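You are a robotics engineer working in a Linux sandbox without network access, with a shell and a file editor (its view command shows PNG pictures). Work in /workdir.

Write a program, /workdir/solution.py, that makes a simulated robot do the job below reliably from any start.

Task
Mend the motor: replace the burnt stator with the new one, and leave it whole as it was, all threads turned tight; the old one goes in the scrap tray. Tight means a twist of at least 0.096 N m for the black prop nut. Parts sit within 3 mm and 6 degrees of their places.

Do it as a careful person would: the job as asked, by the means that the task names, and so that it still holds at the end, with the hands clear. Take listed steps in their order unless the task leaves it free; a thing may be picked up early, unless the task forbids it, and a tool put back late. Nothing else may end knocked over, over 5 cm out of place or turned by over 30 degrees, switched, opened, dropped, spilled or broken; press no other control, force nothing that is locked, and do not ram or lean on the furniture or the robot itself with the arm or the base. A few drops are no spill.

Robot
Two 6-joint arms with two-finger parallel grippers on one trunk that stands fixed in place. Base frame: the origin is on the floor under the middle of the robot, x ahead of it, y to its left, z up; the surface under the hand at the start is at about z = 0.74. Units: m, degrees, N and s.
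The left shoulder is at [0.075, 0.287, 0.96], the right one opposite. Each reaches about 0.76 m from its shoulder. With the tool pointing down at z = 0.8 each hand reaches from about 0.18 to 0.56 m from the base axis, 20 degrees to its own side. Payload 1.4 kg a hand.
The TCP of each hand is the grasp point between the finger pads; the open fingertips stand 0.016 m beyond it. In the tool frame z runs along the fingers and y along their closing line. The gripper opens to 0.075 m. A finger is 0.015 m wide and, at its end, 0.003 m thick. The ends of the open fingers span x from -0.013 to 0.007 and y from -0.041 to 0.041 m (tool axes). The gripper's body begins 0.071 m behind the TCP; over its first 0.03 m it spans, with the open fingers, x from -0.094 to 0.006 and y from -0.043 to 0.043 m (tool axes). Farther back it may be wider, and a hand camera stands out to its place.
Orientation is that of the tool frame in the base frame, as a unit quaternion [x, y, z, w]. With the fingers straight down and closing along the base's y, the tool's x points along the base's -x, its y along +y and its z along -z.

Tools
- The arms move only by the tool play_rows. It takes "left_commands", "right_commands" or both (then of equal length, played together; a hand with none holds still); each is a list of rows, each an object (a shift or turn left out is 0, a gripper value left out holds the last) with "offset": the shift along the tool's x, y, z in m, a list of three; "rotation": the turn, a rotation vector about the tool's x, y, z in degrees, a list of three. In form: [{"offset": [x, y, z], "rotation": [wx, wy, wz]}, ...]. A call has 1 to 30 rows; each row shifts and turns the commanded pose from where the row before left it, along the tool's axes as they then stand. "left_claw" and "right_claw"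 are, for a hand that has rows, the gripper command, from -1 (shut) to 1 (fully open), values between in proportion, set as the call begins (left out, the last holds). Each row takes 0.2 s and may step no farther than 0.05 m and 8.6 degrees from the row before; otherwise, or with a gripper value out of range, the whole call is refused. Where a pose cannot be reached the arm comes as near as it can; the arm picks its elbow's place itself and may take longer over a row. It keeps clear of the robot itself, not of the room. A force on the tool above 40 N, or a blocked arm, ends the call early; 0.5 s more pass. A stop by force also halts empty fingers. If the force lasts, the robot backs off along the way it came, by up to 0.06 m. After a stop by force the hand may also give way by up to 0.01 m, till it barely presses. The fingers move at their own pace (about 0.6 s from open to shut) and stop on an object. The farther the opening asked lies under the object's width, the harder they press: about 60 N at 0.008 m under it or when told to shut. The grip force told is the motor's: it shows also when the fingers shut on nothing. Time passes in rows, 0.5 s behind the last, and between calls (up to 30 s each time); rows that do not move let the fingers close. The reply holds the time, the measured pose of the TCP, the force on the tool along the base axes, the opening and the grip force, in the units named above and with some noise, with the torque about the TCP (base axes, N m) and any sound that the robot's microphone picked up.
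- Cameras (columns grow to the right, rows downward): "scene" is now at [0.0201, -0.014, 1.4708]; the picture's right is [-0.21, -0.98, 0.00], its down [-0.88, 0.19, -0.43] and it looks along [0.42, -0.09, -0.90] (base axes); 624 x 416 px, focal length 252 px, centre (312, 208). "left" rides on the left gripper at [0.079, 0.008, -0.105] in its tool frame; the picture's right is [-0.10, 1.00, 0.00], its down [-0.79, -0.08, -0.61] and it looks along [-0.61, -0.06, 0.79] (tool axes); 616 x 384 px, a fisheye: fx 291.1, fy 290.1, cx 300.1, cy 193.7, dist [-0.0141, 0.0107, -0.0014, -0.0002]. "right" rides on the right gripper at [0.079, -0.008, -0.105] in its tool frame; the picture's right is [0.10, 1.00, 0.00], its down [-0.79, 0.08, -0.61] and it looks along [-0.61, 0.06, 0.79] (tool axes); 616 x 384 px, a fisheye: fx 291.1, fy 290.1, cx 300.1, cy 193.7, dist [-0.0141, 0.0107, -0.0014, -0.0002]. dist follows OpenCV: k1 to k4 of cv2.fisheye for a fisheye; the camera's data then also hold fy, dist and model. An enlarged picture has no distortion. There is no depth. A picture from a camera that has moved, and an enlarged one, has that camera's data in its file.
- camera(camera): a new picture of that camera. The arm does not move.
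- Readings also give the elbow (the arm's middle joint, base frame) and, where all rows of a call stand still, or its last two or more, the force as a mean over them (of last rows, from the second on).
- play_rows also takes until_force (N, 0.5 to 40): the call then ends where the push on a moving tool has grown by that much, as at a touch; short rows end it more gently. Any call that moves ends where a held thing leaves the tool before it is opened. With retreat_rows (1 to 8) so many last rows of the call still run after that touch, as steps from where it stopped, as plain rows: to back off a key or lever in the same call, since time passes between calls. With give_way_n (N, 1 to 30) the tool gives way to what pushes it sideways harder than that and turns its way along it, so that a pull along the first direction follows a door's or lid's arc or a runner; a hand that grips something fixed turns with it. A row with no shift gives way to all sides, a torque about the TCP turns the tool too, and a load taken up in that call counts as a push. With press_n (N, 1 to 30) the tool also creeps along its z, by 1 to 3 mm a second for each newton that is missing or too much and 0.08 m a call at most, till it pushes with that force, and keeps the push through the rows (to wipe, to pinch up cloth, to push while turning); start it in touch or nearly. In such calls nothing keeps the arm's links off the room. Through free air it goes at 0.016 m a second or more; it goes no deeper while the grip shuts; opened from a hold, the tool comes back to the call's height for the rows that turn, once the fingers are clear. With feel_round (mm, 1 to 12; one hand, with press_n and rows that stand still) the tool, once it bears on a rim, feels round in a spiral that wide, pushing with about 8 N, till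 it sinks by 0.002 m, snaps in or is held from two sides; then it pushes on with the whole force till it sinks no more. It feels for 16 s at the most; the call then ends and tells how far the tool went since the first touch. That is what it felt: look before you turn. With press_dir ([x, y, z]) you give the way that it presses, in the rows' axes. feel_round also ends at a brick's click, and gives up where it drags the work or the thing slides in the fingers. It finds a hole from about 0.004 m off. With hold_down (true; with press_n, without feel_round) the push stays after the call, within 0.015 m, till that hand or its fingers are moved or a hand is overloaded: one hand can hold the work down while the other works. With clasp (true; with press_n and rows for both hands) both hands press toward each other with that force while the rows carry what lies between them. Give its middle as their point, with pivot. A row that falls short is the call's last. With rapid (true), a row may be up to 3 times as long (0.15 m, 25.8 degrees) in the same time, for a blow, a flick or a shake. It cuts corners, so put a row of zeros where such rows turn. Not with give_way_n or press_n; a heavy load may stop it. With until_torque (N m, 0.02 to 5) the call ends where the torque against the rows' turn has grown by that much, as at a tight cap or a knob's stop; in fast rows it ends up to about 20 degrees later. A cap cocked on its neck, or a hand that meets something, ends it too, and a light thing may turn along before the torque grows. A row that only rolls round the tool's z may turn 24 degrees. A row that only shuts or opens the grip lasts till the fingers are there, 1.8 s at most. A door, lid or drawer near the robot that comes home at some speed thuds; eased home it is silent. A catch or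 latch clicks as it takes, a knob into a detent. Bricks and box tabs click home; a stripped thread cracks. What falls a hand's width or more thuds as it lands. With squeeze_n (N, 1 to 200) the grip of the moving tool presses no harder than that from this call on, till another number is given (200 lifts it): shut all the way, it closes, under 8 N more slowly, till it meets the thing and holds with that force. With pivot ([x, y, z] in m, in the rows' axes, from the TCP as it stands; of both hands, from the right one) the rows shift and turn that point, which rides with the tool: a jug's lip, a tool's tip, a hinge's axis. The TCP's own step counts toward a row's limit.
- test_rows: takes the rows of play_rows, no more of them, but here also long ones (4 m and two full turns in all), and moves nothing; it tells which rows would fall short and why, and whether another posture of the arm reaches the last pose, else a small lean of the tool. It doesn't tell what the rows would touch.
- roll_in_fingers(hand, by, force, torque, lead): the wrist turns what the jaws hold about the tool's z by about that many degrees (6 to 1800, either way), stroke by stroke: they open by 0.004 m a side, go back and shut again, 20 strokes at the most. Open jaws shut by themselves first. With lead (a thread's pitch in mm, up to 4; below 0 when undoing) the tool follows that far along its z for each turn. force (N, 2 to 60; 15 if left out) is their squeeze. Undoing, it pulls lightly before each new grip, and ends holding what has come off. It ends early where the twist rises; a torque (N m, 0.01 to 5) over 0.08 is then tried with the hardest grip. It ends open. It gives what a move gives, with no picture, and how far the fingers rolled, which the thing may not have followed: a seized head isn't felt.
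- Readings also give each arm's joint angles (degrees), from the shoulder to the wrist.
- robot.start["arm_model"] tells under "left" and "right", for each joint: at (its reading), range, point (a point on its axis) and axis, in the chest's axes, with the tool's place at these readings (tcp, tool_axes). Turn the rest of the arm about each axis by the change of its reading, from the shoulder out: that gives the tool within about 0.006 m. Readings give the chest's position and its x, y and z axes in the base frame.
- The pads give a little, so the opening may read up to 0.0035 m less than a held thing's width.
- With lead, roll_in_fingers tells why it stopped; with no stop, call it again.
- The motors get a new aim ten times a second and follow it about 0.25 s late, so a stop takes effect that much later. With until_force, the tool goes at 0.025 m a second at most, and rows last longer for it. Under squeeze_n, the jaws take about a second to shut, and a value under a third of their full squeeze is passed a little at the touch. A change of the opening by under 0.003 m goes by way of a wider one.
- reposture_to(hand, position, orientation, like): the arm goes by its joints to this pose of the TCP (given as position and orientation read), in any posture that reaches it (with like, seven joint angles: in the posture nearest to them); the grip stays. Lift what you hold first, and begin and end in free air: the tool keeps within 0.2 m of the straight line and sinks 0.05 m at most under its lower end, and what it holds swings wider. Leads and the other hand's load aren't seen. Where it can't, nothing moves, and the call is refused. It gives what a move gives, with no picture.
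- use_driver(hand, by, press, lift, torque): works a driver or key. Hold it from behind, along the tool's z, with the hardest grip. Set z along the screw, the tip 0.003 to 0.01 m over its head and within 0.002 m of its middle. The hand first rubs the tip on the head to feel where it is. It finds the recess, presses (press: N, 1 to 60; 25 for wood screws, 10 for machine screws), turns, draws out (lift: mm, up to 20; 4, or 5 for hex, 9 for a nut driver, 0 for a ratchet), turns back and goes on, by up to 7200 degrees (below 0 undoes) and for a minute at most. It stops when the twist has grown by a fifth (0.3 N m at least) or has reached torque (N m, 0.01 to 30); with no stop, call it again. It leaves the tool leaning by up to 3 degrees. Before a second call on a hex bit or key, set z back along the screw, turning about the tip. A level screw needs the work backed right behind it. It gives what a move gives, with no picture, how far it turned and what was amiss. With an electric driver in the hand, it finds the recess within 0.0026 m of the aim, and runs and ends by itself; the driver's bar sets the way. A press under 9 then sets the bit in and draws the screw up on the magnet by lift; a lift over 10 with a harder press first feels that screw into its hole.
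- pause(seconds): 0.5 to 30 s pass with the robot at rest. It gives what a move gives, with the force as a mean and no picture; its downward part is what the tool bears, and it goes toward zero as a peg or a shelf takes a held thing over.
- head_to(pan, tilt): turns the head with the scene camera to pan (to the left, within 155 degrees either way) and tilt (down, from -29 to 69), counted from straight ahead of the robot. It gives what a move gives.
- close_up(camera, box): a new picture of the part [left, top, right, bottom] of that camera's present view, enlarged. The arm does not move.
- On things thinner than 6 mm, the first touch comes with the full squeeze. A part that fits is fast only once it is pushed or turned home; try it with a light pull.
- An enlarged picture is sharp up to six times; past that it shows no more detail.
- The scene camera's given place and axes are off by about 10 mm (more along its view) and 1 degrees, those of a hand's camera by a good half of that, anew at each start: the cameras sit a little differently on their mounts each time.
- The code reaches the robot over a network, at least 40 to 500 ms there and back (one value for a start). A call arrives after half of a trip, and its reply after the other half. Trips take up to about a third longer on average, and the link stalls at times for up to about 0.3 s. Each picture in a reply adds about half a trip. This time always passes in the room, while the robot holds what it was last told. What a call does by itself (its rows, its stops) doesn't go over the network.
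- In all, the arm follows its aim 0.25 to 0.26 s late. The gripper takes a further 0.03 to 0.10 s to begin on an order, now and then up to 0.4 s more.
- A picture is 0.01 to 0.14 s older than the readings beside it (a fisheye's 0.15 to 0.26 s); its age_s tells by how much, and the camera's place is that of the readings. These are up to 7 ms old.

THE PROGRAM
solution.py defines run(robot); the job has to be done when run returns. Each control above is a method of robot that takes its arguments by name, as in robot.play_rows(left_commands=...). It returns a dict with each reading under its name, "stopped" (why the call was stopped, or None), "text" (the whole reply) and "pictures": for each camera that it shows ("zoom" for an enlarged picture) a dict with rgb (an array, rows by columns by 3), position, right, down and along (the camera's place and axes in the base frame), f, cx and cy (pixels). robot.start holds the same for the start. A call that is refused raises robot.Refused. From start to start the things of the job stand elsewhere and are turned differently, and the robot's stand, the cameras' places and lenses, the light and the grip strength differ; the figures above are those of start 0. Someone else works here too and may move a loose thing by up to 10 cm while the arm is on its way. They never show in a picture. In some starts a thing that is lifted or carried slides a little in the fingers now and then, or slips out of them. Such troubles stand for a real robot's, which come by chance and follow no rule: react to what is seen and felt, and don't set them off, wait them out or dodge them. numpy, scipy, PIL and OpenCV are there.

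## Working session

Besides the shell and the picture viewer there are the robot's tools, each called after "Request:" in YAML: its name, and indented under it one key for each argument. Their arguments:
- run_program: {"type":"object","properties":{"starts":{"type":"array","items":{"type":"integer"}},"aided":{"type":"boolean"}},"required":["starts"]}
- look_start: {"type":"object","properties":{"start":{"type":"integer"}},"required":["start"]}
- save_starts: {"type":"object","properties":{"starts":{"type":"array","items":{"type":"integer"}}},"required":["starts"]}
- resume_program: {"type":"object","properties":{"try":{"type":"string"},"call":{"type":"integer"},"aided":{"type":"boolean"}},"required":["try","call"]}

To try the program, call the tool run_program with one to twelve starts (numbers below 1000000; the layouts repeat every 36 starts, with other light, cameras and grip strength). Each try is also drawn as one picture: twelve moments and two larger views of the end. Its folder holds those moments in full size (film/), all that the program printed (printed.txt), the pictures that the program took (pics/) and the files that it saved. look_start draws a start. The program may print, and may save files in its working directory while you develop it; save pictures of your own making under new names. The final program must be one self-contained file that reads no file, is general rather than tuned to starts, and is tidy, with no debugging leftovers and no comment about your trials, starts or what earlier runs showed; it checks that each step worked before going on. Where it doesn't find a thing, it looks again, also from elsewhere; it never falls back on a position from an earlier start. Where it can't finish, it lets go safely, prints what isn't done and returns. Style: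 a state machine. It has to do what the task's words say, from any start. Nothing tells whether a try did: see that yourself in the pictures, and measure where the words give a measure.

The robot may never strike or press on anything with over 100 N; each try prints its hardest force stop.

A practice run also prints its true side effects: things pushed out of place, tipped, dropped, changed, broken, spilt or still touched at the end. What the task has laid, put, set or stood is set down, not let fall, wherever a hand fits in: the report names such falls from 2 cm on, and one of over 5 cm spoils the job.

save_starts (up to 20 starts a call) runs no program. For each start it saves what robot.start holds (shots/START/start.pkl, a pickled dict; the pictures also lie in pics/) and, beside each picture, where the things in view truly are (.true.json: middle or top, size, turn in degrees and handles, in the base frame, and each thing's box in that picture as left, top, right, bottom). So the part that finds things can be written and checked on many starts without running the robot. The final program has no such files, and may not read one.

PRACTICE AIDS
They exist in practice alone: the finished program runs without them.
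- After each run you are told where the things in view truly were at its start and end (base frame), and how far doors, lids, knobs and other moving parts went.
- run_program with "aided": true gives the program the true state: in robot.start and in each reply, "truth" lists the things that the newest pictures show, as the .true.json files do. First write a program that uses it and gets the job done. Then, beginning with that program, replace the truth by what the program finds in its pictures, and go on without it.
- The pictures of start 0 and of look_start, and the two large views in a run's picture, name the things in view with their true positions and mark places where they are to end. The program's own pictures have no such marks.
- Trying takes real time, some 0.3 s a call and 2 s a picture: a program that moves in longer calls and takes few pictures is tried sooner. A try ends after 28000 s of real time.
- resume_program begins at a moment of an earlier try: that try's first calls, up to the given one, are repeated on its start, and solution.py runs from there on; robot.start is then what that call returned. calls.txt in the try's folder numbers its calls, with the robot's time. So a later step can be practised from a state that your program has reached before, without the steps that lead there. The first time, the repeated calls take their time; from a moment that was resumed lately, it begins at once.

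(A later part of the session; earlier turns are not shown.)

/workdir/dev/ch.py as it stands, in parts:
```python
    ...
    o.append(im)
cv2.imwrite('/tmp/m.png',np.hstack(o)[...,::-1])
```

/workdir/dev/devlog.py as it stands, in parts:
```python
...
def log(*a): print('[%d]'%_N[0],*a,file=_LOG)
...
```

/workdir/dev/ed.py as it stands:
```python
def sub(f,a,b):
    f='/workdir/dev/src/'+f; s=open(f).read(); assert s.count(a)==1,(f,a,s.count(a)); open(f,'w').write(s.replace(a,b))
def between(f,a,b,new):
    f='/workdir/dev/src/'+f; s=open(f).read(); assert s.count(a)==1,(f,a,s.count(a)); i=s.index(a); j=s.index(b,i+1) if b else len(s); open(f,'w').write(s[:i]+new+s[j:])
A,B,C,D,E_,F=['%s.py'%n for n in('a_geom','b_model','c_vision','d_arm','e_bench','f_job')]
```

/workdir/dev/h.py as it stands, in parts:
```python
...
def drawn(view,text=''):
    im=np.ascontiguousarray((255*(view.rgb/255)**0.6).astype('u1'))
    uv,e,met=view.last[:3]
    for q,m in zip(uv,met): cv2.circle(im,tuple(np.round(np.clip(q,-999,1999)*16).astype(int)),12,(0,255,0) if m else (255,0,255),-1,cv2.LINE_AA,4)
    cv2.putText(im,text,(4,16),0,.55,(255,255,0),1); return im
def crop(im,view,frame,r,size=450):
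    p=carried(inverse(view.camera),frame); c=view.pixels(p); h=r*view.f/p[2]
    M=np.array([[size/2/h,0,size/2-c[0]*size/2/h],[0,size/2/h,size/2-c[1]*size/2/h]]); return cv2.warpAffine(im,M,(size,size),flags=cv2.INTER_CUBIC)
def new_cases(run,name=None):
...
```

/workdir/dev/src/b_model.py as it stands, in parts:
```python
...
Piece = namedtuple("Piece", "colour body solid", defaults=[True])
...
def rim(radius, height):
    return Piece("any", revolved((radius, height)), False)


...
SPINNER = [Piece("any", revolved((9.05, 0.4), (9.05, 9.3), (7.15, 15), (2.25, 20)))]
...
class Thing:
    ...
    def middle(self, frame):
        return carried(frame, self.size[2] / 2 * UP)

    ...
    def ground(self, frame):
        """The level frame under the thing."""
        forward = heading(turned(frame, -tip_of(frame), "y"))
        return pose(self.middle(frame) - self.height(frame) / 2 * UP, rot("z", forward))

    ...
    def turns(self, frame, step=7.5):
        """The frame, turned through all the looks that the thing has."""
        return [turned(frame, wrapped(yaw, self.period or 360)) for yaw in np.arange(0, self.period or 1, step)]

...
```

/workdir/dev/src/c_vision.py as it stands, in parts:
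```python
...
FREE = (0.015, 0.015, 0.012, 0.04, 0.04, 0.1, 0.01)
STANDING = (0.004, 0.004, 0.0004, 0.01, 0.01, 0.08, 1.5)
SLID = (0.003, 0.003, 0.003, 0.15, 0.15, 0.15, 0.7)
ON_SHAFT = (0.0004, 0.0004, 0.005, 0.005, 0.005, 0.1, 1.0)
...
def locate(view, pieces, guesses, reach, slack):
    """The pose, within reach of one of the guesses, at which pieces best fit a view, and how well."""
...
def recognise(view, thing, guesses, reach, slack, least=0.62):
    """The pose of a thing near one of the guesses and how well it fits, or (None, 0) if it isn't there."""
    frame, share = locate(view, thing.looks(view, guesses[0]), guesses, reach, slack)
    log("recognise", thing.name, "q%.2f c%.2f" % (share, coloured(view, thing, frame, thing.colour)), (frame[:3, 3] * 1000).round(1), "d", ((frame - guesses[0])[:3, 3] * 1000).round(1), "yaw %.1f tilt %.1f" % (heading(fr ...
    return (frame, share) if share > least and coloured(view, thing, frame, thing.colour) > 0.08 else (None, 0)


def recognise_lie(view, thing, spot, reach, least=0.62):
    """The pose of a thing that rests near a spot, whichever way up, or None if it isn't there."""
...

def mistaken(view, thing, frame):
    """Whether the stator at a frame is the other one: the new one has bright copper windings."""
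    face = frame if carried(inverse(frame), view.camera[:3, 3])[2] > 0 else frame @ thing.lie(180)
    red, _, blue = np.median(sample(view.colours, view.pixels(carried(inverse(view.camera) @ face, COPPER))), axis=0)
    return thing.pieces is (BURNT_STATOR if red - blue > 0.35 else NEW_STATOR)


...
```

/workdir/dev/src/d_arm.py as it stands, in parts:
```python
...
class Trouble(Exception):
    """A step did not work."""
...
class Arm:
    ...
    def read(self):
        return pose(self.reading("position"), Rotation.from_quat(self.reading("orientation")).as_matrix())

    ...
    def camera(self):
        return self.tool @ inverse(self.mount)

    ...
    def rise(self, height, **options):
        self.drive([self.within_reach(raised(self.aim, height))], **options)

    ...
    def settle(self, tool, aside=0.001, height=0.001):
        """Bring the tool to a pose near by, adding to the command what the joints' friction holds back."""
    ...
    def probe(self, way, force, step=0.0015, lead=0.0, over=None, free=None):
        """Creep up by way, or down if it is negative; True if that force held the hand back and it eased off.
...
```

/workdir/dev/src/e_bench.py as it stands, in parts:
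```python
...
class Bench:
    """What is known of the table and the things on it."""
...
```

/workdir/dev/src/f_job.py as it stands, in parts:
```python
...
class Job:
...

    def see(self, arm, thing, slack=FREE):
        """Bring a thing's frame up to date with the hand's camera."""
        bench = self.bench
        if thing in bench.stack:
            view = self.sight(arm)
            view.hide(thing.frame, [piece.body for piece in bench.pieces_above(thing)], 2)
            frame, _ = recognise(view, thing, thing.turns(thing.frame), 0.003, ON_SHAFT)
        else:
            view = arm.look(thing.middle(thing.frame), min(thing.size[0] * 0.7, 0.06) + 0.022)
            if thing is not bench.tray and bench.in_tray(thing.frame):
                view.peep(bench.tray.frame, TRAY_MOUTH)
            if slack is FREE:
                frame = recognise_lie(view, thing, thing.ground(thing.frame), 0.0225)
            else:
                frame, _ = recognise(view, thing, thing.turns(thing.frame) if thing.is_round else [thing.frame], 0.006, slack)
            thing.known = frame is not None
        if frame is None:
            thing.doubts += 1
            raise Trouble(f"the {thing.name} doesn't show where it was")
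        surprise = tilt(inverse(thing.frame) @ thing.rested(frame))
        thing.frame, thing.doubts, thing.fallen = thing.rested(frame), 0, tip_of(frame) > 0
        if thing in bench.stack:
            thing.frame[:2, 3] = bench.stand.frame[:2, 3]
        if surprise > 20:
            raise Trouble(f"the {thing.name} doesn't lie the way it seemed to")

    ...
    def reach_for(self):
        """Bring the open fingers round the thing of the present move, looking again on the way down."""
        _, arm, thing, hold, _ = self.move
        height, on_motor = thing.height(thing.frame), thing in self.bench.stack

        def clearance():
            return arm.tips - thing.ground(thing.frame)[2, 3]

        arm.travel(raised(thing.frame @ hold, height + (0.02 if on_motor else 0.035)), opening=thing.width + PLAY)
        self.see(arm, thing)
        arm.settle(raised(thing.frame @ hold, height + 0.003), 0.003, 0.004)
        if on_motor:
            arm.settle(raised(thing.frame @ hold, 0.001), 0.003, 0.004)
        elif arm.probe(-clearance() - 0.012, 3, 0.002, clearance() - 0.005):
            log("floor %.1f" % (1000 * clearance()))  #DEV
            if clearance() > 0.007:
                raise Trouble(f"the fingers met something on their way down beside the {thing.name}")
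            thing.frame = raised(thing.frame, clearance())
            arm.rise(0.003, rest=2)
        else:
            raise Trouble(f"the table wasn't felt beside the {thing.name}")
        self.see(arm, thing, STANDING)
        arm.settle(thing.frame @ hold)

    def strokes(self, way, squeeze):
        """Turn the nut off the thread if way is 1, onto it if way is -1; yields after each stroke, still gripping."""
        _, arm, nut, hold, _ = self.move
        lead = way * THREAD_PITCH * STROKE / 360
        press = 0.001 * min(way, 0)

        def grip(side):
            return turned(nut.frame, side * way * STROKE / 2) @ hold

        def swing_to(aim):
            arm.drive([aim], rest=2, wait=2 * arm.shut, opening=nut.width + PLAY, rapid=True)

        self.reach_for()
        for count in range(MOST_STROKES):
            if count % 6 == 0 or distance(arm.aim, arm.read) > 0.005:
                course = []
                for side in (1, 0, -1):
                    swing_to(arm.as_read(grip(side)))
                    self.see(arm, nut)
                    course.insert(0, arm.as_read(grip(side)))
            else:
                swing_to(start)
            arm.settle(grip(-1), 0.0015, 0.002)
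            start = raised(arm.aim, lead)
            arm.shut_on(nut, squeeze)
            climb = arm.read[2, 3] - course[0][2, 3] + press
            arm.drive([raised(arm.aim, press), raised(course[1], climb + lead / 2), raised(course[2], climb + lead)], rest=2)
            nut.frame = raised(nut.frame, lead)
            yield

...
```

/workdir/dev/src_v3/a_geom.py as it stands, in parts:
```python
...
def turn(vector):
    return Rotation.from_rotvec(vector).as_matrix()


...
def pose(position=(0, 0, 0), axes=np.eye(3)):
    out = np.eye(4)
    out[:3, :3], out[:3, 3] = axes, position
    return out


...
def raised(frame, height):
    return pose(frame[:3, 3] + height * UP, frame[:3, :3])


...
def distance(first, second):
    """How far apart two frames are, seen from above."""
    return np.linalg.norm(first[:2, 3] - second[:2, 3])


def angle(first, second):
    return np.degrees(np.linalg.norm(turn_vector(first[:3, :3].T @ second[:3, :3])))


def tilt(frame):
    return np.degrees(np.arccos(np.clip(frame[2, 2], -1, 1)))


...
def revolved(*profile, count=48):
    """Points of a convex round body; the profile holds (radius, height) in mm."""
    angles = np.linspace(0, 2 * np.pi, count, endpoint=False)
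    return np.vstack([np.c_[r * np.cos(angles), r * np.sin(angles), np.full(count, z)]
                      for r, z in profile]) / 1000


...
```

```bash
cd /workdir/dev && cat > e1.py <<'E'
from ed import *
sub(F,'''            if slack is FREE:
                frame = recognise_lie(view, thing, thing.ground(thing.frame), 0.0225)
            else:
                frame, _ = recognise(view, thing, thing.turns(thing.frame) if thing.is_round else [thing.frame], 0.006, slack)
''','''            frame = recognise_felt(view, thing) if felt else recognise_lie(view, thing, thing.ground(thing.frame), 0.0225)
''')
sub(F,'''    def see(self, arm, thing, slack=FREE):
        """Bring a thing's frame up to date with the hand's camera."""''','''    def see(self, arm, thing, felt=False):
        """Bring a thing's frame up to date with the hand's camera; felt tells that its height has been felt."""''')
sub(C,'''def mistaken(view''','''def recognise_felt(view, thing):
    """The pose of a thing near its frame, whose height is kept unless the picture speaks against it; or None."""
    guesses = thing.turns(thing.frame) if thing.is_round else [thing.frame]
    frame, share = recognise(view, thing, guesses, 0.006, STANDING)
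    if share < 0.75:
        freed, freed_share = recognise(view, thing, guesses, 0.006, FREE)
        if freed_share > share + 0.12:
            return freed
    return frame


def mistaken(view''')
between(F,'''        if on_motor:
            arm.settle(raised(thing.frame @ hold, 0.001)''','''    def strokes''','''        if on_motor:
            arm.settle(raised(thing.frame @ hold, 0.001), 0.003, 0.004)
            self.see(arm, thing)
            arm.settle(thing.frame @ hold)
            return
        if not arm.probe(-clearance() - 0.012, 3, 0.002, clearance() - 0.005):
            raise Trouble(f"the table wasn't felt beside the {thing.name}")
        log("floor %.1f" % (1000 * clearance()))  #DEV
        if clearance() > max(0.007, 0.6 * height):
            raise Trouble(f"the fingers met something on their way down beside the {thing.name}")
        thing.frame = felt = raised(thing.frame, clearance())
        arm.rise(0.003, rest=2)
        self.see(arm, thing, felt=True)
        arm.settle(raised(thing.frame @ hold, (felt - thing.frame)[2, 3]))

''')
E
./py e1.py; cd ..; awk '/^\[575\] STATE choose/{p=1} p{print} /^\[615\] STATE/{exit}' runs/034_start30/log.txt | cut -c1-190 | tail -48; grep -n "snap" runs/032_start42/log.txt | cut -c1-200
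```

```text
[589] STATE put_on spinner cpu 46
[590]       TRUTH red spinner [0.392, -0.147] [0.876, 0.896] yaw -159.0 tilt 1
 .590 r 14  t 1068.3 p [ 392.5 -144.2  879.8] lag [ 0.1 -2.5  2.9] [-0.2  0.1 -0.7] F [0.02, -0.05, 0.58] Tz -0.02 w 16.8 57.8 
[591] sight q0.95 moved [-0.  -0.8  1.2] turn 0.4 twist 0.9
[592]       TRUTH red spinner [0.393, -0.146] [0.869, 0.889] yaw -159.0 tilt 0
 .592 r 3  t 1070.1 p [ 392.4 -143.6  873.7] lag [ 0.  -1.9  2.7] [-0.3 -0.2 -0.7] F [0.23, -0.11, 0.21] Tz -0.01 w 16.8 57.9 
[593] recognise spinner q0.66 c0.84 [ 394.6 -139.8  866.7] d [2.1 3.5 0. ] yaw 15.1 tilt 0.4
[593] SLID
[593] recognise spinner q0.93 c0.99 [ 392.  -144.1  866.4] d [-0.4 -0.8 -0.3] yaw 14.9 tilt 9.0
[593] hold [-0.2 -0.5  7.3] [44.1 -8.6  1. ]
[594] sight q0.93 moved [ 0.2  0.2 -0.1] turn 0.1 twist 1.2
[595]       TRUTH red spinner [0.39, -0.144] [0.858, 0.881] yaw -159.0 tilt 8
 .595 r 4  t 1072.5 p [ 391.5 -143.   865.8] lag [-0.7 -1.1 -0.5] [-0.7  0.6 -0.5] F [1.71, 0.74, -0.21] Tz -0.02 w 16.8 58.8 
 .596 r 3  t 1073.8 p [ 391.6 -142.7  865.8] lag [-1.1 -1.4 -0.5] [-0.7  0.5 -0.4] F [1.2, 0.79, -0.08] Tz -0.02 w 16.8 57.8 
 .597 r 3  t 1075.1 p [ 391.6 -142.7  865.8] lag [-1.5 -1.9 -0.5] [-0.7  0.5 -0.4] F [1.18, 0.66, -0.21] Tz -0.05 w 16.8 57.8 
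[598]       TRUTH red spinner [0.391, -0.144] [0.859, 0.882] yaw -159.0 tilt 8
 .598 r 3  t 1076.4 p [ 392.4 -141.6  866.3] lag [-1.3 -1.3  0. ] [-0.6  0.4 -0.4] F [-1.14, -0.32, -0.28] Tz -0.01 w 16.8 58.2 
[600]       TRUTH red spinner [0.392, -0.144] [0.859, 0.882] yaw -159.0 tilt 8
 .600 r 3  t 1078.0 p [ 392.9 -141.2  866.1] lag [-0.8 -0.8  1.1] [-0.5  0.3 -0.5] F [0.16, -0.37, -0.1] Tz -0.01 w 16.8 57.8 
[601]       TRUTH red spinner [0.391, -0.144] [0.857, 0.881] yaw -159.0 tilt 8
 .601 r 3  t 1079.3 p [ 392.6 -142.   864.8] lag [-0.8 -1.3  1. ] [-0.5  0.3 -0.5] F [0.36, 0.12, 0.08] Tz -0.03 w 16.8 58.2 
[602]       TRUTH red spinner [0.392, -0.144] [0.857, 0.881] yaw -159.0 tilt 8
 .602 r 3  t 1080.6 p [ 393.  -142.   863.8] lag [-0.3 -1.3  1.2] [-0.4  0.2 -0.5] F [0.19, 0.53, 0.49] Tz -0.02 w 16.8 58.3 
[603]       TRUTH red spinner [0.392, -0.144] [0.856, 0.88] yaw -159.0 tilt 9
 .603 r 3  t 1081.9 p [ 393.  -141.3  863. ] lag [-0.1 -0.7  1.6] [-0.5  0.1 -0.3] F [-0.3, 0.08, 0.7] Tz -0.02 w 16.8 58.0 
[604]       TRUTH red spinner [0.391, -0.144] [0.854, 0.878] yaw -159.0 tilt 8
 .604 r 3  t 1083.2 p [ 392.2 -142.6  861.4] lag [-0.6 -1.7  1.2] [-0.5  0.3 -0.5] F [0.28, 0.3, 0.62] Tz -0.02 w 16.8 58.1 
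[605]       TRUTH red spinner [0.391, -0.144] [0.853, 0.877] yaw -159.0 tilt 8
 .605 r 3  t 1084.5 p [ 392.  -142.2  860.2] lag [-0.8 -1.6  1.1] [-0.5  0.2 -0.3] F [-0.59, 0.14, 0.41] Tz -0.03 w 16.8 57.6 
[606]       TRUTH red spinner [0.391, -0.144] [0.853, 0.876] yaw -159.0 tilt 8
 .606 r 3  t 1085.8 p [ 392.1 -141.7  859.7] lag [-0.9 -1.3  1.8] [-0.5  0.2 -0.3] F [-0.93, -0.35, 0.63] Tz -0.02 w 16.8 57.2 
[607]       TRUTH red spinner [0.392, -0.144] [0.851, 0.874] yaw -159.0 tilt 9
 .607 r 3  t 1087.1 p [ 393.3 -142.   857.4] lag [ 0.3 -1.7  2. ] [-0.4  0.1 -0.5] F [-0.17, 0.0, 0.72] Tz -0.02 w 16.8 57.8 
[608]       TRUTH red spinner [0.392, -0.143] [0.848, 0.872] yaw -159.0 tilt 9
 .608 r 3  t 1088.4 p [ 393.2 -141.1  855.6] lag [ 0.3 -0.7  1.7] [-0.2  0.  -0.3] F [0.23, -0.11, 0.94] Tz 0.01 w 16.8 57.6 
 .609 r 3  t 1089.7 p [ 393.4 -140.9  854.8] lag [ 0.5 -0.5  2.4] [-0.2  0.  -0.3] F [-0.18, 0.28, 1.63] Tz 0.01 w 16.8 58.2 
[610]       TRUTH red spinner [0.392, -0.143] [0.847, 0.871] yaw -159.0 tilt 9
 .610 r 3  t 1091.0 p [ 393.  -140.8  854. ] lag [ 0.2 -0.4  3.1] [-0.4  0.  -0.3] F [0.08, -0.21, 5.68] Tz -0.04 w 16.8 57.8 
 .611 r 3  t 1092.3 p [ 393.  -140.8  853.8] lag [ 0.2 -0.4  4.5] [-0.4  0.  -0.3] F [0.38, 0.01, 8.08] Tz -0.02 w 16.8 58.1 
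 .612 r 3  t 1093.6 p [ 392.9 -140.8  853.5] lag [ 0.2 -0.4  5.7] [-0.4  0.  -0.3] F [0.69, 0.73, 12.24] Tz 0.0 w 16.8 58.1 
 .613 r 3  t 1094.9 p [ 392.8 -140.6  853.1] lag [ 0.  -0.2  6.8] [-0.2 -0.1 -0.2] F [0.86, 0.57, 14.54] Tz -0.02 w 16.8 58.4 
 .614 r 3  t 1096.2 p [ 393.7 -141.1  854.4] lag [ 0.9 -0.7  1.3] [-0.1 -0.2 -0.3] F [-1.58, -0.11, 3.13] Tz -0.03 w 16.8 58.2 
[614] seat -0.9
[614] TROUBLE the spinner wasn't heard to snap on
[614] STATE recover spinner cpu 46
[615]       TRUTH red spinner [0.392, -0.143] [0.863, 0.887] yaw -159.0 tilt 8
 .615 r 7 {'squeeze_n': 200, 'right_claw': -1.0} t 1098.3 p [ 393.6 -141.   871.4] lag [ 1.  -0.6 -2.6] [-0.3  0.1 -0.3] F [0.24, 0.13, -0.89] Tz 0.0 w 16.8 58.2 
[615] STATE set_aside spinner cpu 46
1397:[827] TROUBLE the spinner wasn't heard to snap on
1487: .879 r 3  t 1401.4 p [ 480.  -205.3  855.6] lag [-2.3 -1.9  2.4] [-0.3  0.4 -0.3] F [0.66, -0.53, 1.52] Tz 0.0 w 16.8 54.2 heard: snap | stops so far: 1
```

```bash
cd /workdir && sed -n 1350,1397p runs/032_start42/log.txt | grep -E "recognise|hold|SLID|TRUTH|seat" | cut -c1-150 | (head -12; tail -3); grep -h -B1 -A2 SLID runs/03[24]_*/log.txt | grep -v '^--' | cut -c1-130 | awk 'NR%4!=2'
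```

```text
[800] recognise spinner q0.96 c0.99 [405.  -62.1 740. ] d [-2.   2.1  0. ] yaw 0.6 tilt 0.1
[802]       TRUTH red spinner [0.396, -0.064] [0.744, 0.764] yaw -178.0 tilt 0
[803]       TRUTH red spinner [0.395, -0.064] [0.768, 0.788] yaw -178.0 tilt 0
[804] recognise spinner q0.87 c1.00 [406.4 -61.8 763.9] d [2.1 0.2 0. ] yaw 0.6 tilt 0.0
[804] hold [-1.7 -0.5  7.7] [14.7 -5.  -0.1]
[805]       TRUTH red spinner [0.472, -0.212] [0.876, 0.896] yaw -172.0 tilt 2
[807]       TRUTH red spinner [0.473, -0.212] [0.869, 0.89] yaw -172.0 tilt 2
[808] recognise spinner q0.73 c1.00 [ 480.3 -205.   865.5] d [-0.2  0.1  0. ] yaw 6.1 tilt 0.5
[808] hold [-1.5 -0.6  7.7] [14.6 -5.  -0. ]
[810]       TRUTH red spinner [0.473, -0.212] [0.864, 0.885] yaw -172.0 tilt 2
[812]       TRUTH red spinner [0.474, -0.212] [0.863, 0.883] yaw -172.0 tilt 2
[813]       TRUTH red spinner [0.472, -0.213] [0.861, 0.881] yaw -172.0 tilt 2
[145] recognise prop nut q0.84 c1.00 [350.  -89.  867.5] d [-2.1 -2.5 -0. ] yaw 82.9 tilt 0.3
[145] recognise prop nut q0.87 c1.00 [349.6 -88.  866.4] d [-2.5 -1.4 -1.1] yaw 82.8 tilt 2.0
[145] hold [-0.6 -0.1 11.8] [14.7  1.3 -0.1]
[151] recognise prop nut q0.69 c0.97 [ 405.3 -155.4  868.3] d [-3.4 -4.8 -0. ] yaw 61.9 tilt 0.3
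[151] recognise prop nut q0.94 c0.99 [ 405.7 -152.2  864.2] d [-3.  -1.6 -4.2] yaw 60.5 tilt 1.0
[151] hold [-1.3 -0.4  8.8] [16.6  0.6 -0.1]
[138] recognise prop nut q0.80 c1.00 [405.5 -56.7 868.3] d [5.1 4.2 0.1] yaw -0.5 tilt 0.3
[138] recognise prop nut q0.87 c1.00 [405.5 -56.8 868.7] d [5.1 4.1 0.4] yaw -0.8 tilt 1.5
[138] hold [-0.  -0.4  7.7] [90.6  0.5 -0.5]
[142] recognise prop nut q0.81 c1.00 [ 442.  -257.8  869. ] d [0.7 6.4 0.1] yaw 37.7 tilt 0.2
[142] recognise prop nut q0.92 c0.99 [ 441.8 -258.1  869.6] d [0.5 6.1 0.7] yaw 38.2 tilt 2.0
[142] hold [-0.7 -0.3  9.9] [28.6  0.2  0.2]
[149] recognise prop nut q0.94 c1.00 [454.  -39.9 868. ] d [-5.5 -3.2 -0.1] yaw 32.7 tilt 0.1
[149] recognise prop nut q0.94 c1.00 [453.9 -39.6 867.6] d [-5.6 -2.9 -0.4] yaw 33.4 tilt 0.6
[149] hold [ 0.1  0.2 12.2] [59.4 -5.8  0.9]
[152] recognise prop nut q0.76 c0.98 [ 490.  -110.8  865.9] d [-4.7 -0.8 -0.1] yaw 63.6 tilt 0.3
[152] recognise prop nut q0.89 c0.99 [ 490.3 -107.9  863. ] d [-4.4  2.1 -3. ] yaw 65.4 tilt 2.8
[152] hold [-1.7 -0.5 12.1] [13.3 -2.8  0.6]
[146] recognise prop nut q0.88 c0.98 [ 483.8 -207.2  867.3] d [ 3.8 -2.6 -0.2] yaw 7.1 tilt 0.3
[146] recognise prop nut q0.96 c0.99 [ 484.4 -206.   865.8] d [ 4.4 -1.4 -1.6] yaw 7.5 tilt 0.3
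[146] hold [-0.2 -0.4  8.3] [59.6 -5.9  0.2]
[480] recognise new stator q0.70 c0.41 [494.4 -23.6 758.3] d [2.2 1.5 0.3] yaw -1.7 tilt 0.6
[480] recognise new stator q0.89 c0.40 [492.9 -24.7 759.7] d [0.6 0.4 1.8] yaw -2.0 tilt 1.7
[480] hold [-0.4 -0.4  8.1] [ 29.4 -14.4   1.5]
[150] recognise prop nut q0.99 c0.99 [368.4  13.8 866.6] d [-0.3  4.1  0. ] yaw 22.8 tilt 0.2
[150] recognise prop nut q0.99 c1.00 [368.9  14.  866. ] d [ 0.2  4.3 -0.6] yaw 23.0 tilt 1.0
[150] hold [-0.7  0.  10.7] [ 0.3 -0.6  0.2]
[676] recognise spinner q1.00 c0.99 [420.2 154.8 759.1] d [-3.1 -4.5  0. ] yaw 111.5 tilt 0.6
[676] recognise spinner q1.00 c0.99 [420.2 154.9 758.7] d [-3.1 -4.4 -0.4] yaw 111.5 tilt 2.5
[676] hold [ 0.6 -0.7  7.9] [-60.2  -0.5  -0.1]
[220] recognise bell q0.28 c0.59 [ 389.4 -142.6  868.3] d [-3.1 -1.3 -0.3] yaw 16.8 tilt 0.2
[220] recognise bell q0.90 c0.59 [ 392.1 -140.6  864.5] d [-0.3  0.6 -4. ] yaw 16.4 tilt 1.2
[220] hold [ 0.5  0.  12.7] [14.3 -3.8 -0.2]
[593] recognise spinner q0.66 c0.84 [ 394.6 -139.8  866.7] d [2.1 3.5 0. ] yaw 15.1 tilt 0.4
[593] recognise spinner q0.93 c0.99 [ 392.  -144.1  866.4] d [-0.4 -0.8 -0.3] yaw 14.9 tilt 9.0
[593] hold [-0.2 -0.5  7.3] [44.1 -8.6  1. ]
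[147] recognise prop nut q0.62 c0.96 [ 390.3 -113.1  867.5] d [-0.8 -4.5 -0.1] yaw 41.0 tilt 0.4
[147] recognise prop nut q0.90 c0.99 [ 389.8 -110.5  864.1] d [-1.3 -1.9 -3.5] yaw 39.7 tilt 0.4
[147] hold [-0.5 -1.   9.2] [60.7  0.7  0.1]
[365] recognise new stator q0.76 c0.44 [291.4 -57.4 765.5] d [2.4 2.  0.3] yaw 46.0 tilt 0.9
[365] recognise new stator q0.82 c0.44 [291.2 -57.7 766.1] d [2.2 1.7 0.9] yaw 46.0 tilt 1.8
[365] hold [ 0.  -0.1  8.3] [-0.3  8.3  0.3]
[506] recognise prop nut q0.79 c0.96 [441.    3.1 773.8] d [-2.7 -0.3  0.2] yaw 140.0 tilt 179.9
[506] recognise prop nut q0.89 c0.92 [439.2   3.3 774. ] d [-4.5 -0.1  0.4] yaw 140.9 tilt 178.5
[506] hold [-2.9  1.7  1.9] [149.8  41.5 178.9]
[337] recognise burnt stator q0.91 c1.00 [576.3  51.1 804.9] d [-0.6 -0.7  0.3] yaw -15.2 tilt 1.5
[337] recognise burnt stator q0.90 c1.00 [576.2  51.  804.9] d [-0.7 -0.7  0.3] yaw -15.2 tilt 1.5
[337] hold [0.1 0.1 8.3] [ 60.7 -34.7  -0.5]
[147] recognise prop nut q0.86 c0.99 [ 417.4 -178.4  867.6] d [-4.   3.2  0.1] yaw 17.5 tilt 0.3
[147] recognise prop nut q0.89 c0.99 [ 417.3 -178.3  867.7] d [-4.   3.4  0.2] yaw 16.4 tilt 1.7
[147] hold [-0.6 -0.8  7.8] [61.   0.5 -0. ]
```

```bash
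cd /workdir && sed -n 1360,1397p runs/032_start42/log.txt | tail -22 | cut -c1-170; cd dev; cat > q2.py <<'E'
from h import *
b=Bench(); T={t.name:t for t in b.things}
ims=[]
for run,ns in (('034_start30',(589,593)),('032_start42',(804,808))):
    for n,nm,mk,g,reach,slack,frame in new_cases(run):
        if n in ns and nm in T:
            v=mk(); f,q=recognise(v,T[nm],g,reach,slack,0.3)
            ims.append(crop(drawn(v),v,T[nm].middle(g[0]),0.02,330)); cv2.putText(ims[-1],'%s %d q%.2f'%(run[-2:],n,q),(4,16),0,.55,(255,255,0),1)
cv2.imwrite('/tmp/m.png',np.hstack(ims)[...,::-1])
E
./py q2.py
```

```text
 .815 r 3  t 1318.6 p [ 479.6 -206.3  862.9] lag [-0.5 -1.   2.5] [-0.5  0.1 -0.5] F [-2.22, -0.59, 0.23] Tz -0.03 w 16.8 54.4 stops so far: 1
[816]       TRUTH red spinner [0.473, -0.213] [0.858, 0.878] yaw -172.0 tilt 2
 .816 r 3  t 1319.8 p [ 479.2 -206.1  861.6] lag [-0.9 -1.1  2.4] [-0.5  0.  -0.5] F [0.31, 0.14, 0.31] Tz 0.01 w 16.8 54.0 stops so far: 1
[817]       TRUTH red spinner [0.473, -0.213] [0.856, 0.877] yaw -172.0 tilt 2
 .817 r 3  t 1321.0 p [ 479.6 -206.2  859.9] lag [-0.6 -1.3  1.9] [-0.4 -0.1 -0.5] F [0.1, -0.01, 0.67] Tz -0.03 w 16.8 53.8 stops so far: 1
[818]       TRUTH red spinner [0.474, -0.212] [0.855, 0.876] yaw -172.0 tilt 2
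 .818 r 3  t 1322.1 p [ 480.  -205.9  858.6] lag [-0.3 -1.1  2.8] [-0.3 -0.2 -0.5] F [0.01, -0.07, 0.63] Tz -0.02 w 16.8 53.8 stops so far: 1
[819]       TRUTH red spinner [0.475, -0.212] [0.854, 0.875] yaw -172.0 tilt 2
 .819 r 3  t 1323.3 p [ 480.4 -204.4  857.3] lag [0.1 0.4 3. ] [-0.3 -0.3 -0.4] F [0.27, 0.38, 1.45] Tz 0.01 w 16.8 54.2 stops so far: 1
[820]       TRUTH red spinner [0.475, -0.212] [0.853, 0.873] yaw -172.0 tilt 2
 .820 r 3  t 1324.5 p [ 480.7 -204.5  856.1] lag [0.5 0.3 3.3] [-0.2 -0.3 -0.5] F [0.18, 0.23, 0.92] Tz -0.03 w 16.8 53.8 stops so far: 1
[821]       TRUTH red spinner [0.475, -0.212] [0.851, 0.871] yaw -172.0 tilt 2
 .821 r 3  t 1325.6 p [ 480.7 -204.7  854.3] lag [0.5 0.1 3. ] [-0.2 -0.4 -0.5] F [0.49, 0.27, 0.59] Tz 0.02 w 16.8 54.8 stops so far: 1
[822]       TRUTH red spinner [0.475, -0.212] [0.85, 0.871] yaw -172.0 tilt 2
 .822 r 3  t 1326.8 p [ 480.7 -204.7  853.3] lag [0.5 0.1 3.5] [-0.2 -0.4 -0.5] F [1.58, 0.38, 4.45] Tz 0.0 w 16.8 54.4 stops so far: 1
 .823 r 3  t 1328.0 p [ 480.6 -204.8  852.9] lag [ 0.5 -0.   4.6] [-0.2 -0.4 -0.5] F [3.23, 0.99, 10.28] Tz -0.03 w 16.8 54.4 stops so far: 1
 .824 r 3  t 1329.2 p [ 480.3 -204.3  852.4] lag [0.2 0.5 5.6] [-0.2 -0.4 -0.4] F [2.97, 0.29, 11.89] Tz -0.01 w 16.8 53.7 stops so far: 1
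 .825 r 3  t 1330.3 p [ 480.5 -204.6  852.2] lag [0.4 0.2 6.9] [-0.2 -0.4 -0.4] F [0.32, 0.07, 11.24] Tz 0.02 w 16.8 54.1 stops so far: 1
 .826 r 3  t 1331.5 p [ 480.2 -204.8  851.9] lag [ 0.2 -0.   8.1] [-0.1 -0.5 -0.4] F [2.76, 0.32, 14.78] Tz 0.0 w 16.8 55.0 stops so far: 1
 .827 r 3  t 1332.7 p [ 481.  -204.8  853.5] lag [ 0.9 -0.   1.6] [-0.1 -0.6 -0.4] F [-2.33, -0.32, 1.59] Tz -0.05 w 16.8 54.0 stops so far: 1
[827] seat -2.2
[827] TROUBLE the spinner wasn't heard to snap on
```

View /tmp/m.png

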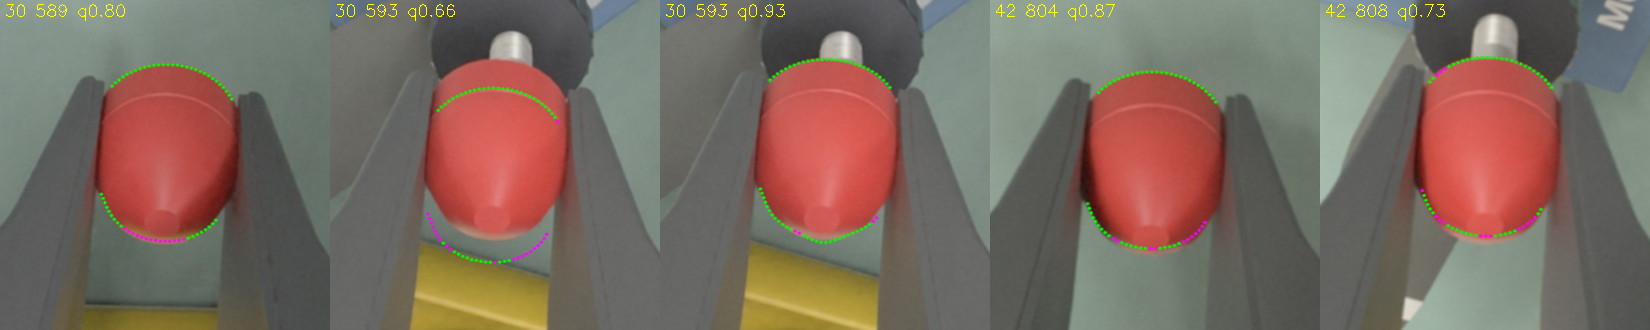

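```bash
cd /workdir/dev && cat > q3.py <<'E'
from h import *
S.show=lambda *a:None; S.dev_case=lambda *a:None
b=Bench(); t=b.spinner
def models():
    yield 'old',list(SPINNER)
    for g in (5.8,6.2,6.6):
        yield 'g%.1f'%g,[Piece("any", revolved((9.05, g), (9.05, 9.3), (7.15, 15), (2.25, 20))),Piece("any", revolved((9.05, 0.4), (9.05, g)))]
    g=6.2
    yield 'tip',[rim(2.2,20),Piece("any", revolved((9.05, g), (9.05, 9.3), (7.15, 15), (2.25, 20))),Piece("any", revolved((9.05, 0.4), (9.05, g)))]
M=dict(models()); import collections
R=collections.defaultdict(list)
for d in sorted(glob.glob('/workdir/runs/03[24]_*')):
    run=os.path.basename(d); seen=set()
    for n,nm,mk,g,reach,slack,frame in new_cases(run,'spinner'):
        if n in seen or tilt(g[0])>20: continue
        seen.add(n); v=mk(); kind={FREE:'free',STANDING:'stand',ON_SHAFT:'shaft',SLID:'slid'}[slack]
        if kind=='stand' and reach==0.005: kind='grip'
        if v.camera[2,3]>1.3: kind='head'
        for k,m in M.items():
            SPINNER[:]=m
            f,q=locate(v,m,g,reach,slack); row=[q,1000*distance(f,frame),1000*(f-frame)[2,3],0,0]
            if kind=='grip':
                gs=[g[0]@pose((0,0,.008))@pose(axes=turn(np.radians(tip)*g[0][:3,:3].T@v.camera[:3,0]))@pose((0,0,-.008)) for tip in (0,12,-12,24,-24)]
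                f2,q2=locate(v,m,gs,0.008,SLID); row[3:]=q2-q,angle(f2,g[0]); row[1]=1000*distance(f,g[0])
            R[kind,k].append(row)
for k in sorted(R):
    a=np.array(R[k]); print(k,len(a),'q',np.percentile(a[:,0],(0,10,50)).round(2),'dxy',np.percentile(a[:,1],(50,90,100)).round(1),'dz',np.percentile(a[:,2],(10,50,90)).round(1),'gain',np.percentile(a[:,3],(50,90,100)).round(2),'tilt',np.percentile(a[:,4],(50,90,100)).round(1))
E
time ./py q3.py
```

```text
('free', 'g5.8') 29 q [0.41 0.75 0.91] dxy [ 0.1  0.4 10.4] dz [-0.8 -0.2  0.2] gain [0. 0. 0.] tilt [0. 0. 0.]
('free', 'g6.2') 29 q [0.29 0.79 0.95] dxy [ 0.1  1.7 10.9] dz [-0.8 -0.2  1.4] gain [0. 0. 0.] tilt [0. 0. 0.]
('free', 'g6.6') 29 q [0.3  0.81 0.96] dxy [ 0.1  1.  10.3] dz [-0.3 -0.1  1.2] gain [0. 0. 0.] tilt [0. 0. 0.]
('free', 'old') 29 q [0.98 1.   1.  ] dxy [0. 0. 0.] dz [0. 0. 0.] gain [0. 0. 0.] tilt [0. 0. 0.]
('free', 'tip') 29 q [0.28 0.82 0.92] dxy [ 0.1  0.4 11.5] dz [-0.9 -0.3  0.2] gain [0. 0. 0.] tilt [0. 0. 0.]
('grip', 'g5.8') 61 q [0.48 0.55 0.65] dxy [0.4 1.4 5.5] dz [-0. -0.  0.] gain [0.24 0.36 0.4 ] tilt [ 8.1 11.6 14.9]
('grip', 'g6.2') 61 q [0.55 0.58 0.74] dxy [0.4 1.4 5.5] dz [-0. -0.  0.] gain [0.17 0.29 0.35] tilt [ 5.1  9.1 10.5]
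('grip', 'g6.6') 61 q [0.59 0.73 0.88] dxy [0.3 1.3 5.5] dz [-0.  0.  0.] gain [0.05 0.2  0.38] tilt [2.7 6.3 8. ]
('grip', 'old') 61 q [0.56 0.73 0.9 ] dxy [0.3 1.5 5.5] dz [0. 0. 0.] gain [0.04 0.16 0.39] tilt [ 3.3  8.5 18.5]
('grip', 'tip') 61 q [0.51 0.62 0.71] dxy [0.4 1.2 5.5] dz [-0.  0.  0.] gain [0.13 0.26 0.33] tilt [ 3.4  7.9 10. ]
('head', 'g5.8') 5 q [1. 1. 1.] dxy [1.1 1.8 1.9] dz [0.3 0.5 0.7] gain [0. 0. 0.] tilt [0. 0. 0.]
('head', 'g6.2') 5 q [1. 1. 1.] dxy [1.2 1.9 2. ] dz [0.4 0.6 0.7] gain [0. 0. 0.] tilt [0. 0. 0.]
('head', 'g6.6') 5 q [1. 1. 1.] dxy [1.4 2.1 2.2] dz [0.5 0.6 0.8] gain [0. 0. 0.] tilt [0. 0. 0.]
('head', 'old') 5 q [1. 1. 1.] dxy [0. 0. 0.] dz [0. 0. 0.] gain [0. 0. 0.] tilt [0. 0. 0.]
('head', 'tip') 5 q [0.75 0.76 0.85] dxy [0.8 1.5 1.6] dz [0.4 0.6 0.6] gain [0. 0. 0.] tilt [0. 0. 0.]
('shaft', 'g5.8') 60 q [0.67 0.74 0.78] dxy [0. 0. 0.] dz [-0.  0.  0.] gain [0. 0. 0.] tilt [0. 0. 0.]
('shaft', 'g6.2') 60 q [0.66 0.75 0.81] dxy [0.  0.  0.1] dz [-0.   0.   0.1] gain [0. 0. 0.] tilt [0. 0. 0.]
('shaft', 'g6.6') 60 q [0.82 0.88 0.94] dxy [0.  0.  0.1] dz [0.  0.1 0.2] gain [0. 0. 0.] tilt [0. 0. 0.]
('shaft', 'old') 60 q [0.84 0.96 1.  ] dxy [0. 0. 0.] dz [0. 0. 0.] gain [0. 0. 0.] tilt [0. 0. 0.]
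('shaft', 'tip') 60 q [0.6  0.74 0.83] dxy [0.  0.1 0.1] dz [-0.   0.1  0.2] gain [0. 0. 0.] tilt [0. 0. 0.]
('stand', 'g5.8') 16 q [0.68 0.73 0.79] dxy [0. 0. 0.] dz [-0. -0.  0.] gain [0. 0. 0.] tilt [0. 0. 0.]
('stand', 'g6.2') 16 q [0.72 0.77 0.85] dxy [0.  0.  0.1] dz [-0.  0.  0.] gain [0. 0. 0.] tilt [0. 0. 0.]
('stand', 'g6.6') 16 q [0.79 0.87 0.95] dxy [0.  0.1 0.2] dz [-0.  0.  0.] gain [0. 0. 0.] tilt [0. 0. 0.]
('stand', 'old') 16 q [0.83 0.83 0.95] dxy [0. 0. 0.] dz [0. 0. 0.] gain [0. 0. 0.] tilt [0. 0. 0.]
('stand', 'tip') 16 q [0.67 0.76 0.84] dxy [0.  0.1 0.1] dz [-0.  0.  0.] gain [0. 0. 0.] tilt [0. 0. 0.]
real	0m53.771s
user	0m52.374s
sys	0m1.302s
```

```bash
cd /workdir/dev && python3 - <<'E'
s=open('q3.py').read()
i=s.index("    for g in (5.8"); j=s.index("M=dict")
s=s[:i]+'''    body=SPINNER[0].body
    yield 'red',[Piece("red",body)]
    for g in (6.9,):
        yield 'g%.1f'%g,[Piece("any", revolved((9.05, g), (9.05, 9.3), (7.15, 15), (2.25, 20))),Piece("any", revolved((9.05, 0.4), (9.05, g)))]
        yield 'gr%.1f'%g,[Piece("red",body,False),Piece("any", revolved((9.05, g), (9.05, 9.3), (7.15, 15), (2.25, 20)))]
    yield 'fat',[Piece("any", revolved((9.05, 0.4), (9.05, 9.3), (7.15, 15.4), (2.25, 20)))]
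    yield 'thin',[Piece("any", revolved((9.05, 0.4), (9.05, 9.3), (7.0, 14.7), (2.25, 20)))]
'''+s[j:]
open('q3.py','w').write(s)
E
./py q3.py | sed 's/gain \[0. 0. 0.\].*//'
```

```text
('free', 'fat') 29 q [0.96 0.98 1.  ] dxy [0.4 0.6 0.7] dz [-1.2 -0.8 -0.5] 
('free', 'g6.9') 29 q [0.31 0.8  0.96] dxy [ 0.1  1.1 11. ] dz [-0.4  0.2  1.5] 
('free', 'gr6.9') 29 q [0.92 0.95 0.97] dxy [0.2 0.4 0.7] dz [-0.7 -0.2  0.3] 
('free', 'old') 29 q [0.98 1.   1.  ] dxy [0. 0. 0.] dz [0. 0. 0.] 
('free', 'red') 29 q [0.96 1.   1.  ] dxy [0.3 0.5 0.8] dz [-1.  -0.5  0.3] 
('free', 'thin') 29 q [0.92 0.98 1.  ] dxy [0.4 0.6 0.8] dz [0.6 0.9 1.2] 
('grip', 'fat') 61 q [0.64 0.7  0.85] dxy [0.3 1.3 5.6] dz [-0. -0.  0.] gain [0.08 0.21 0.25] tilt [ 3.9  6.3 11.9]
('grip', 'g6.9') 61 q [0.65 0.76 0.91] dxy [0.3 1.2 5.5] dz [-0. -0.  0.] gain [0.02 0.12 0.27] tilt [ 1.6  5.3 26. ]
('grip', 'gr6.9') 61 q [0.37 0.67 0.84] dxy [0.3 1.5 5.5] dz [-0. -0.  0.] gain [0.03 0.2  0.44] tilt [ 2.   4.8 29.9]
('grip', 'old') 61 q [0.56 0.73 0.9 ] dxy [0.3 1.5 5.5] dz [0. 0. 0.] gain [0.04 0.16 0.39] tilt [ 3.3  8.5 18.5]
('grip', 'red') 61 q [0.2  0.53 0.79] dxy [0.4 1.5 5.6] dz [-0. -0.  0.] gain [0.1  0.31 0.73] tilt [ 4.  10.4 16. ]
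('grip', 'thin') 61 q [0.44 0.69 0.82] dxy [0.4 1.6 5.8] dz [-0.  0.  0.] gain [0.09 0.23 0.42] tilt [4.3 7.4 8.4]
('head', 'fat') 5 q [1. 1. 1.] dxy [0.2 0.4 0.5] dz [0. 0. 0.] 
('head', 'g6.9') 5 q [1. 1. 1.] dxy [1.5 2.1 2.3] dz [0.5 0.6 0.8] 
('head', 'gr6.9') 5 q [0.85 0.86 0.92] dxy [1.3 1.4 1.4] dz [0.2 0.3 0.4] 
('head', 'old') 5 q [1. 1. 1.] dxy [0. 0. 0.] dz [0. 0. 0.] 
('head', 'red') 5 q [1. 1. 1.] dxy [0.4 0.8 1. ] dz [0.  0.1 0.3] 
('head', 'thin') 5 q [1. 1. 1.] dxy [0.3 0.4 0.5] dz [-0.   0.   0.1] 
('shaft', 'fat') 60 q [0.88 0.96 1.  ] dxy [0. 0. 0.] dz [-0.3 -0.2  0. ] 
('shaft', 'g6.9') 60 q [0.86 0.89 0.94] dxy [0. 0. 0.] dz [0.  0.1 0.1] 
('shaft', 'gr6.9') 60 q [0.8  0.87 0.95] dxy [0.  0.1 0.2] dz [-0.4 -0.2 -0. ] 
('shaft', 'old') 60 q [0.84 0.96 1.  ] dxy [0. 0. 0.] dz [0. 0. 0.] 
('shaft', 'red') 60 q [0.86 0.91 0.99] dxy [0.  0.1 0.2] dz [-0.5 -0.2 -0.1] 
('shaft', 'thin') 60 q [0.83 0.89 0.98] dxy [0.  0.  0.1] dz [-0.3  0.2  0.3] 
('stand', 'fat') 16 q [0.79 0.84 0.93] dxy [0.1 0.1 0.1] dz [-0. -0. -0.] 
('stand', 'g6.9') 16 q [0.84 0.89 0.95] dxy [0. 0. 0.] dz [-0.  0.  0.] 
('stand', 'gr6.9') 16 q [0.83 0.85 0.93] dxy [0.1 0.2 0.2] dz [-0. -0.  0.] 
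('stand', 'old') 16 q [0.83 0.83 0.95] dxy [0. 0. 0.] dz [0. 0. 0.] 
('stand', 'red') 16 q [0.77 0.81 0.93] dxy [0.1 0.2 0.2] dz [-0. -0. -0.] 
('stand', 'thin') 16 q [0.83 0.85 0.9 ] dxy [0.  0.1 0.2] dz [-0.  0.  0.] 
```

```bash
cd /workdir && awk '/^\[657\] STATE choose/{p=1} p{print} /^\[676\] STATE/{exit}' runs/034_start29/log.txt | cut -c1-170 | tail -26
```

```text
[659] recognise spinner q0.44 c0.87 [425.3 152.6 746.8] d [ 6.3 13.1 -2.2] yaw 114.3 tilt 89.9
[659] recognise spinner q0.44 c0.88 [429.8 153.2 742.9] d [ 7.4 14.2 -6.1] yaw 63.9 tilt 89.8
 .660 l 7  t 1369.7 p [429.2 162.9 767.2] lag [-0.   0.9  1.4] [0.5 0.2 0.2] F [-0.49, 0.17, 0.74] Tz 0.02 w 33.0 0.0 
 .661 l 8  t 1372.3 p [429.1 162.5 746.2] lag [-0.1  0.5  1.1] [0.4 0.2 0.2] F [-0.32, 0.0, 0.96] Tz 0.05 w 33.0 0.0 
 .662 l 3  t 1373.8 p [428.8 162.8 744.7] lag [-0.4  0.8  1.6] [0.5 0.2 0.2] F [-0.96, 0.27, 2.0] Tz 0.02 w 32.9 0.1 
 .663 l 3  t 1375.4 p [428.4 162.4 743.9] lag [-0.7  0.4  2.8] [0.  0.5 0.1] F [-2.2, 1.58, 6.02] Tz 0.01 w 32.8 0.0 
 .664 l 3  t 1376.9 p [428.6 162.4 744.5] lag [-0.5  0.4  0.6] [0.  0.5 0.1] F [-0.41, 0.81, 4.39] Tz 0.04 w 32.9 0.1 
[664] floor 3.1
 .665 l 3  t 1378.5 p [428.7 162.3 745.5] lag [-0.4  0.3 -1.4] [0.  0.5 0.1] F [-0.2, 0.05, 1.47] Tz 0.02 w 32.9 0.0 
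[666] recognise spinner q0.95 c0.98 [426.4 158.7 738.3] d [-2.9 -3.2 -0.1] yaw 111.7 tilt 0.1
 .667 l 3  t 1380.8 p [428.1 160.6 745. ] lag [ 1.7  1.8 -0.9] [ 0.2 -0.2 -0.3] F [2.24, 1.91, 4.11] Tz 0.06 w 32.9 0.0 
 .668 l 3  t 1382.3 p [427.9 160.2 745.2] lag [ 2.4  2.5 -0.6] [ 0.6 -0.4 -0.3] F [2.49, 2.21, 3.84] Tz 0.03 w 32.9 0.1 
 .669 l 3  t 1383.9 p [427.9 160.1 745.2] lag [ 3.2  3.2 -0.7] [ 0.8 -0.7 -0.3] F [1.91, 2.71, 3.85] Tz 0.1 w 32.8 0.1 
 .670 l 3  t 1385.5 p [427.7 160.  745.3] lag [ 4.   3.9 -0.6] [ 0.8 -0.8 -0.2] F [2.79, 2.74, 4.2] Tz 0.04 w 32.9 0.1 
 .671 l 3  t 1387.1 p [427.5 159.7 745.2] lag [ 4.5  4.3 -0.6] [ 1.  -1.  -0.3] F [3.23, 2.82, 4.22] Tz 0.07 w 32.9 0.0 
 .672 l 3  t 1388.7 p [427.5 159.6 745.2] lag [ 5.1  4.8 -0.6] [ 1.2 -1.  -0.1] F [2.96, 2.98, 4.2] Tz 0.02 w 32.9 0.1 
 .673 l 3  t 1390.3 p [427.  159.5 745.3] lag [ 5.2  5.2 -0.6] [ 1.3 -1.2 -0.1] F [3.64, 2.81, 4.33] Tz -0.04 w 33.0 0.2 
[674]       TRUTH red spinner [0.428, 0.158] [0.741, 0.762] yaw -77.0 tilt 1
 .674 l 2 {'squeeze_n': 200, 'left_claw': -1.0} t 1391.8 p [423.8 155.1 746.2] lag [2.1 1.  0.3] [ 0.3 -0.4 -0.4] F [-0.2, 0.93, 1.76] Tz -0.05 w 16.8 56.1 
[675]       TRUTH red spinner [0.425, 0.158] [0.761, 0.782] yaw -77.0 tilt 1
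 .675 l 6  t 1393.9 p [420.8 155.6 767. ] lag [-0.8  1.5 -3.9] [ 0.4  0.1 -0.4] F [0.43, 0.06, -1.42] Tz -0.02 w 16.8 55.8 
[676] recognise spinner q1.00 c0.99 [420.2 154.8 759.1] d [-3.1 -4.5  0. ] yaw 111.5 tilt 0.6
[676] SLID
[676] recognise spinner q1.00 c0.99 [420.2 154.9 758.7] d [-3.1 -4.4 -0.4] yaw 111.5 tilt 2.5
[676] hold [ 0.6 -0.7  7.9] [-60.2  -0.5  -0.1]
[676] STATE put_on spinner cpu 62
```

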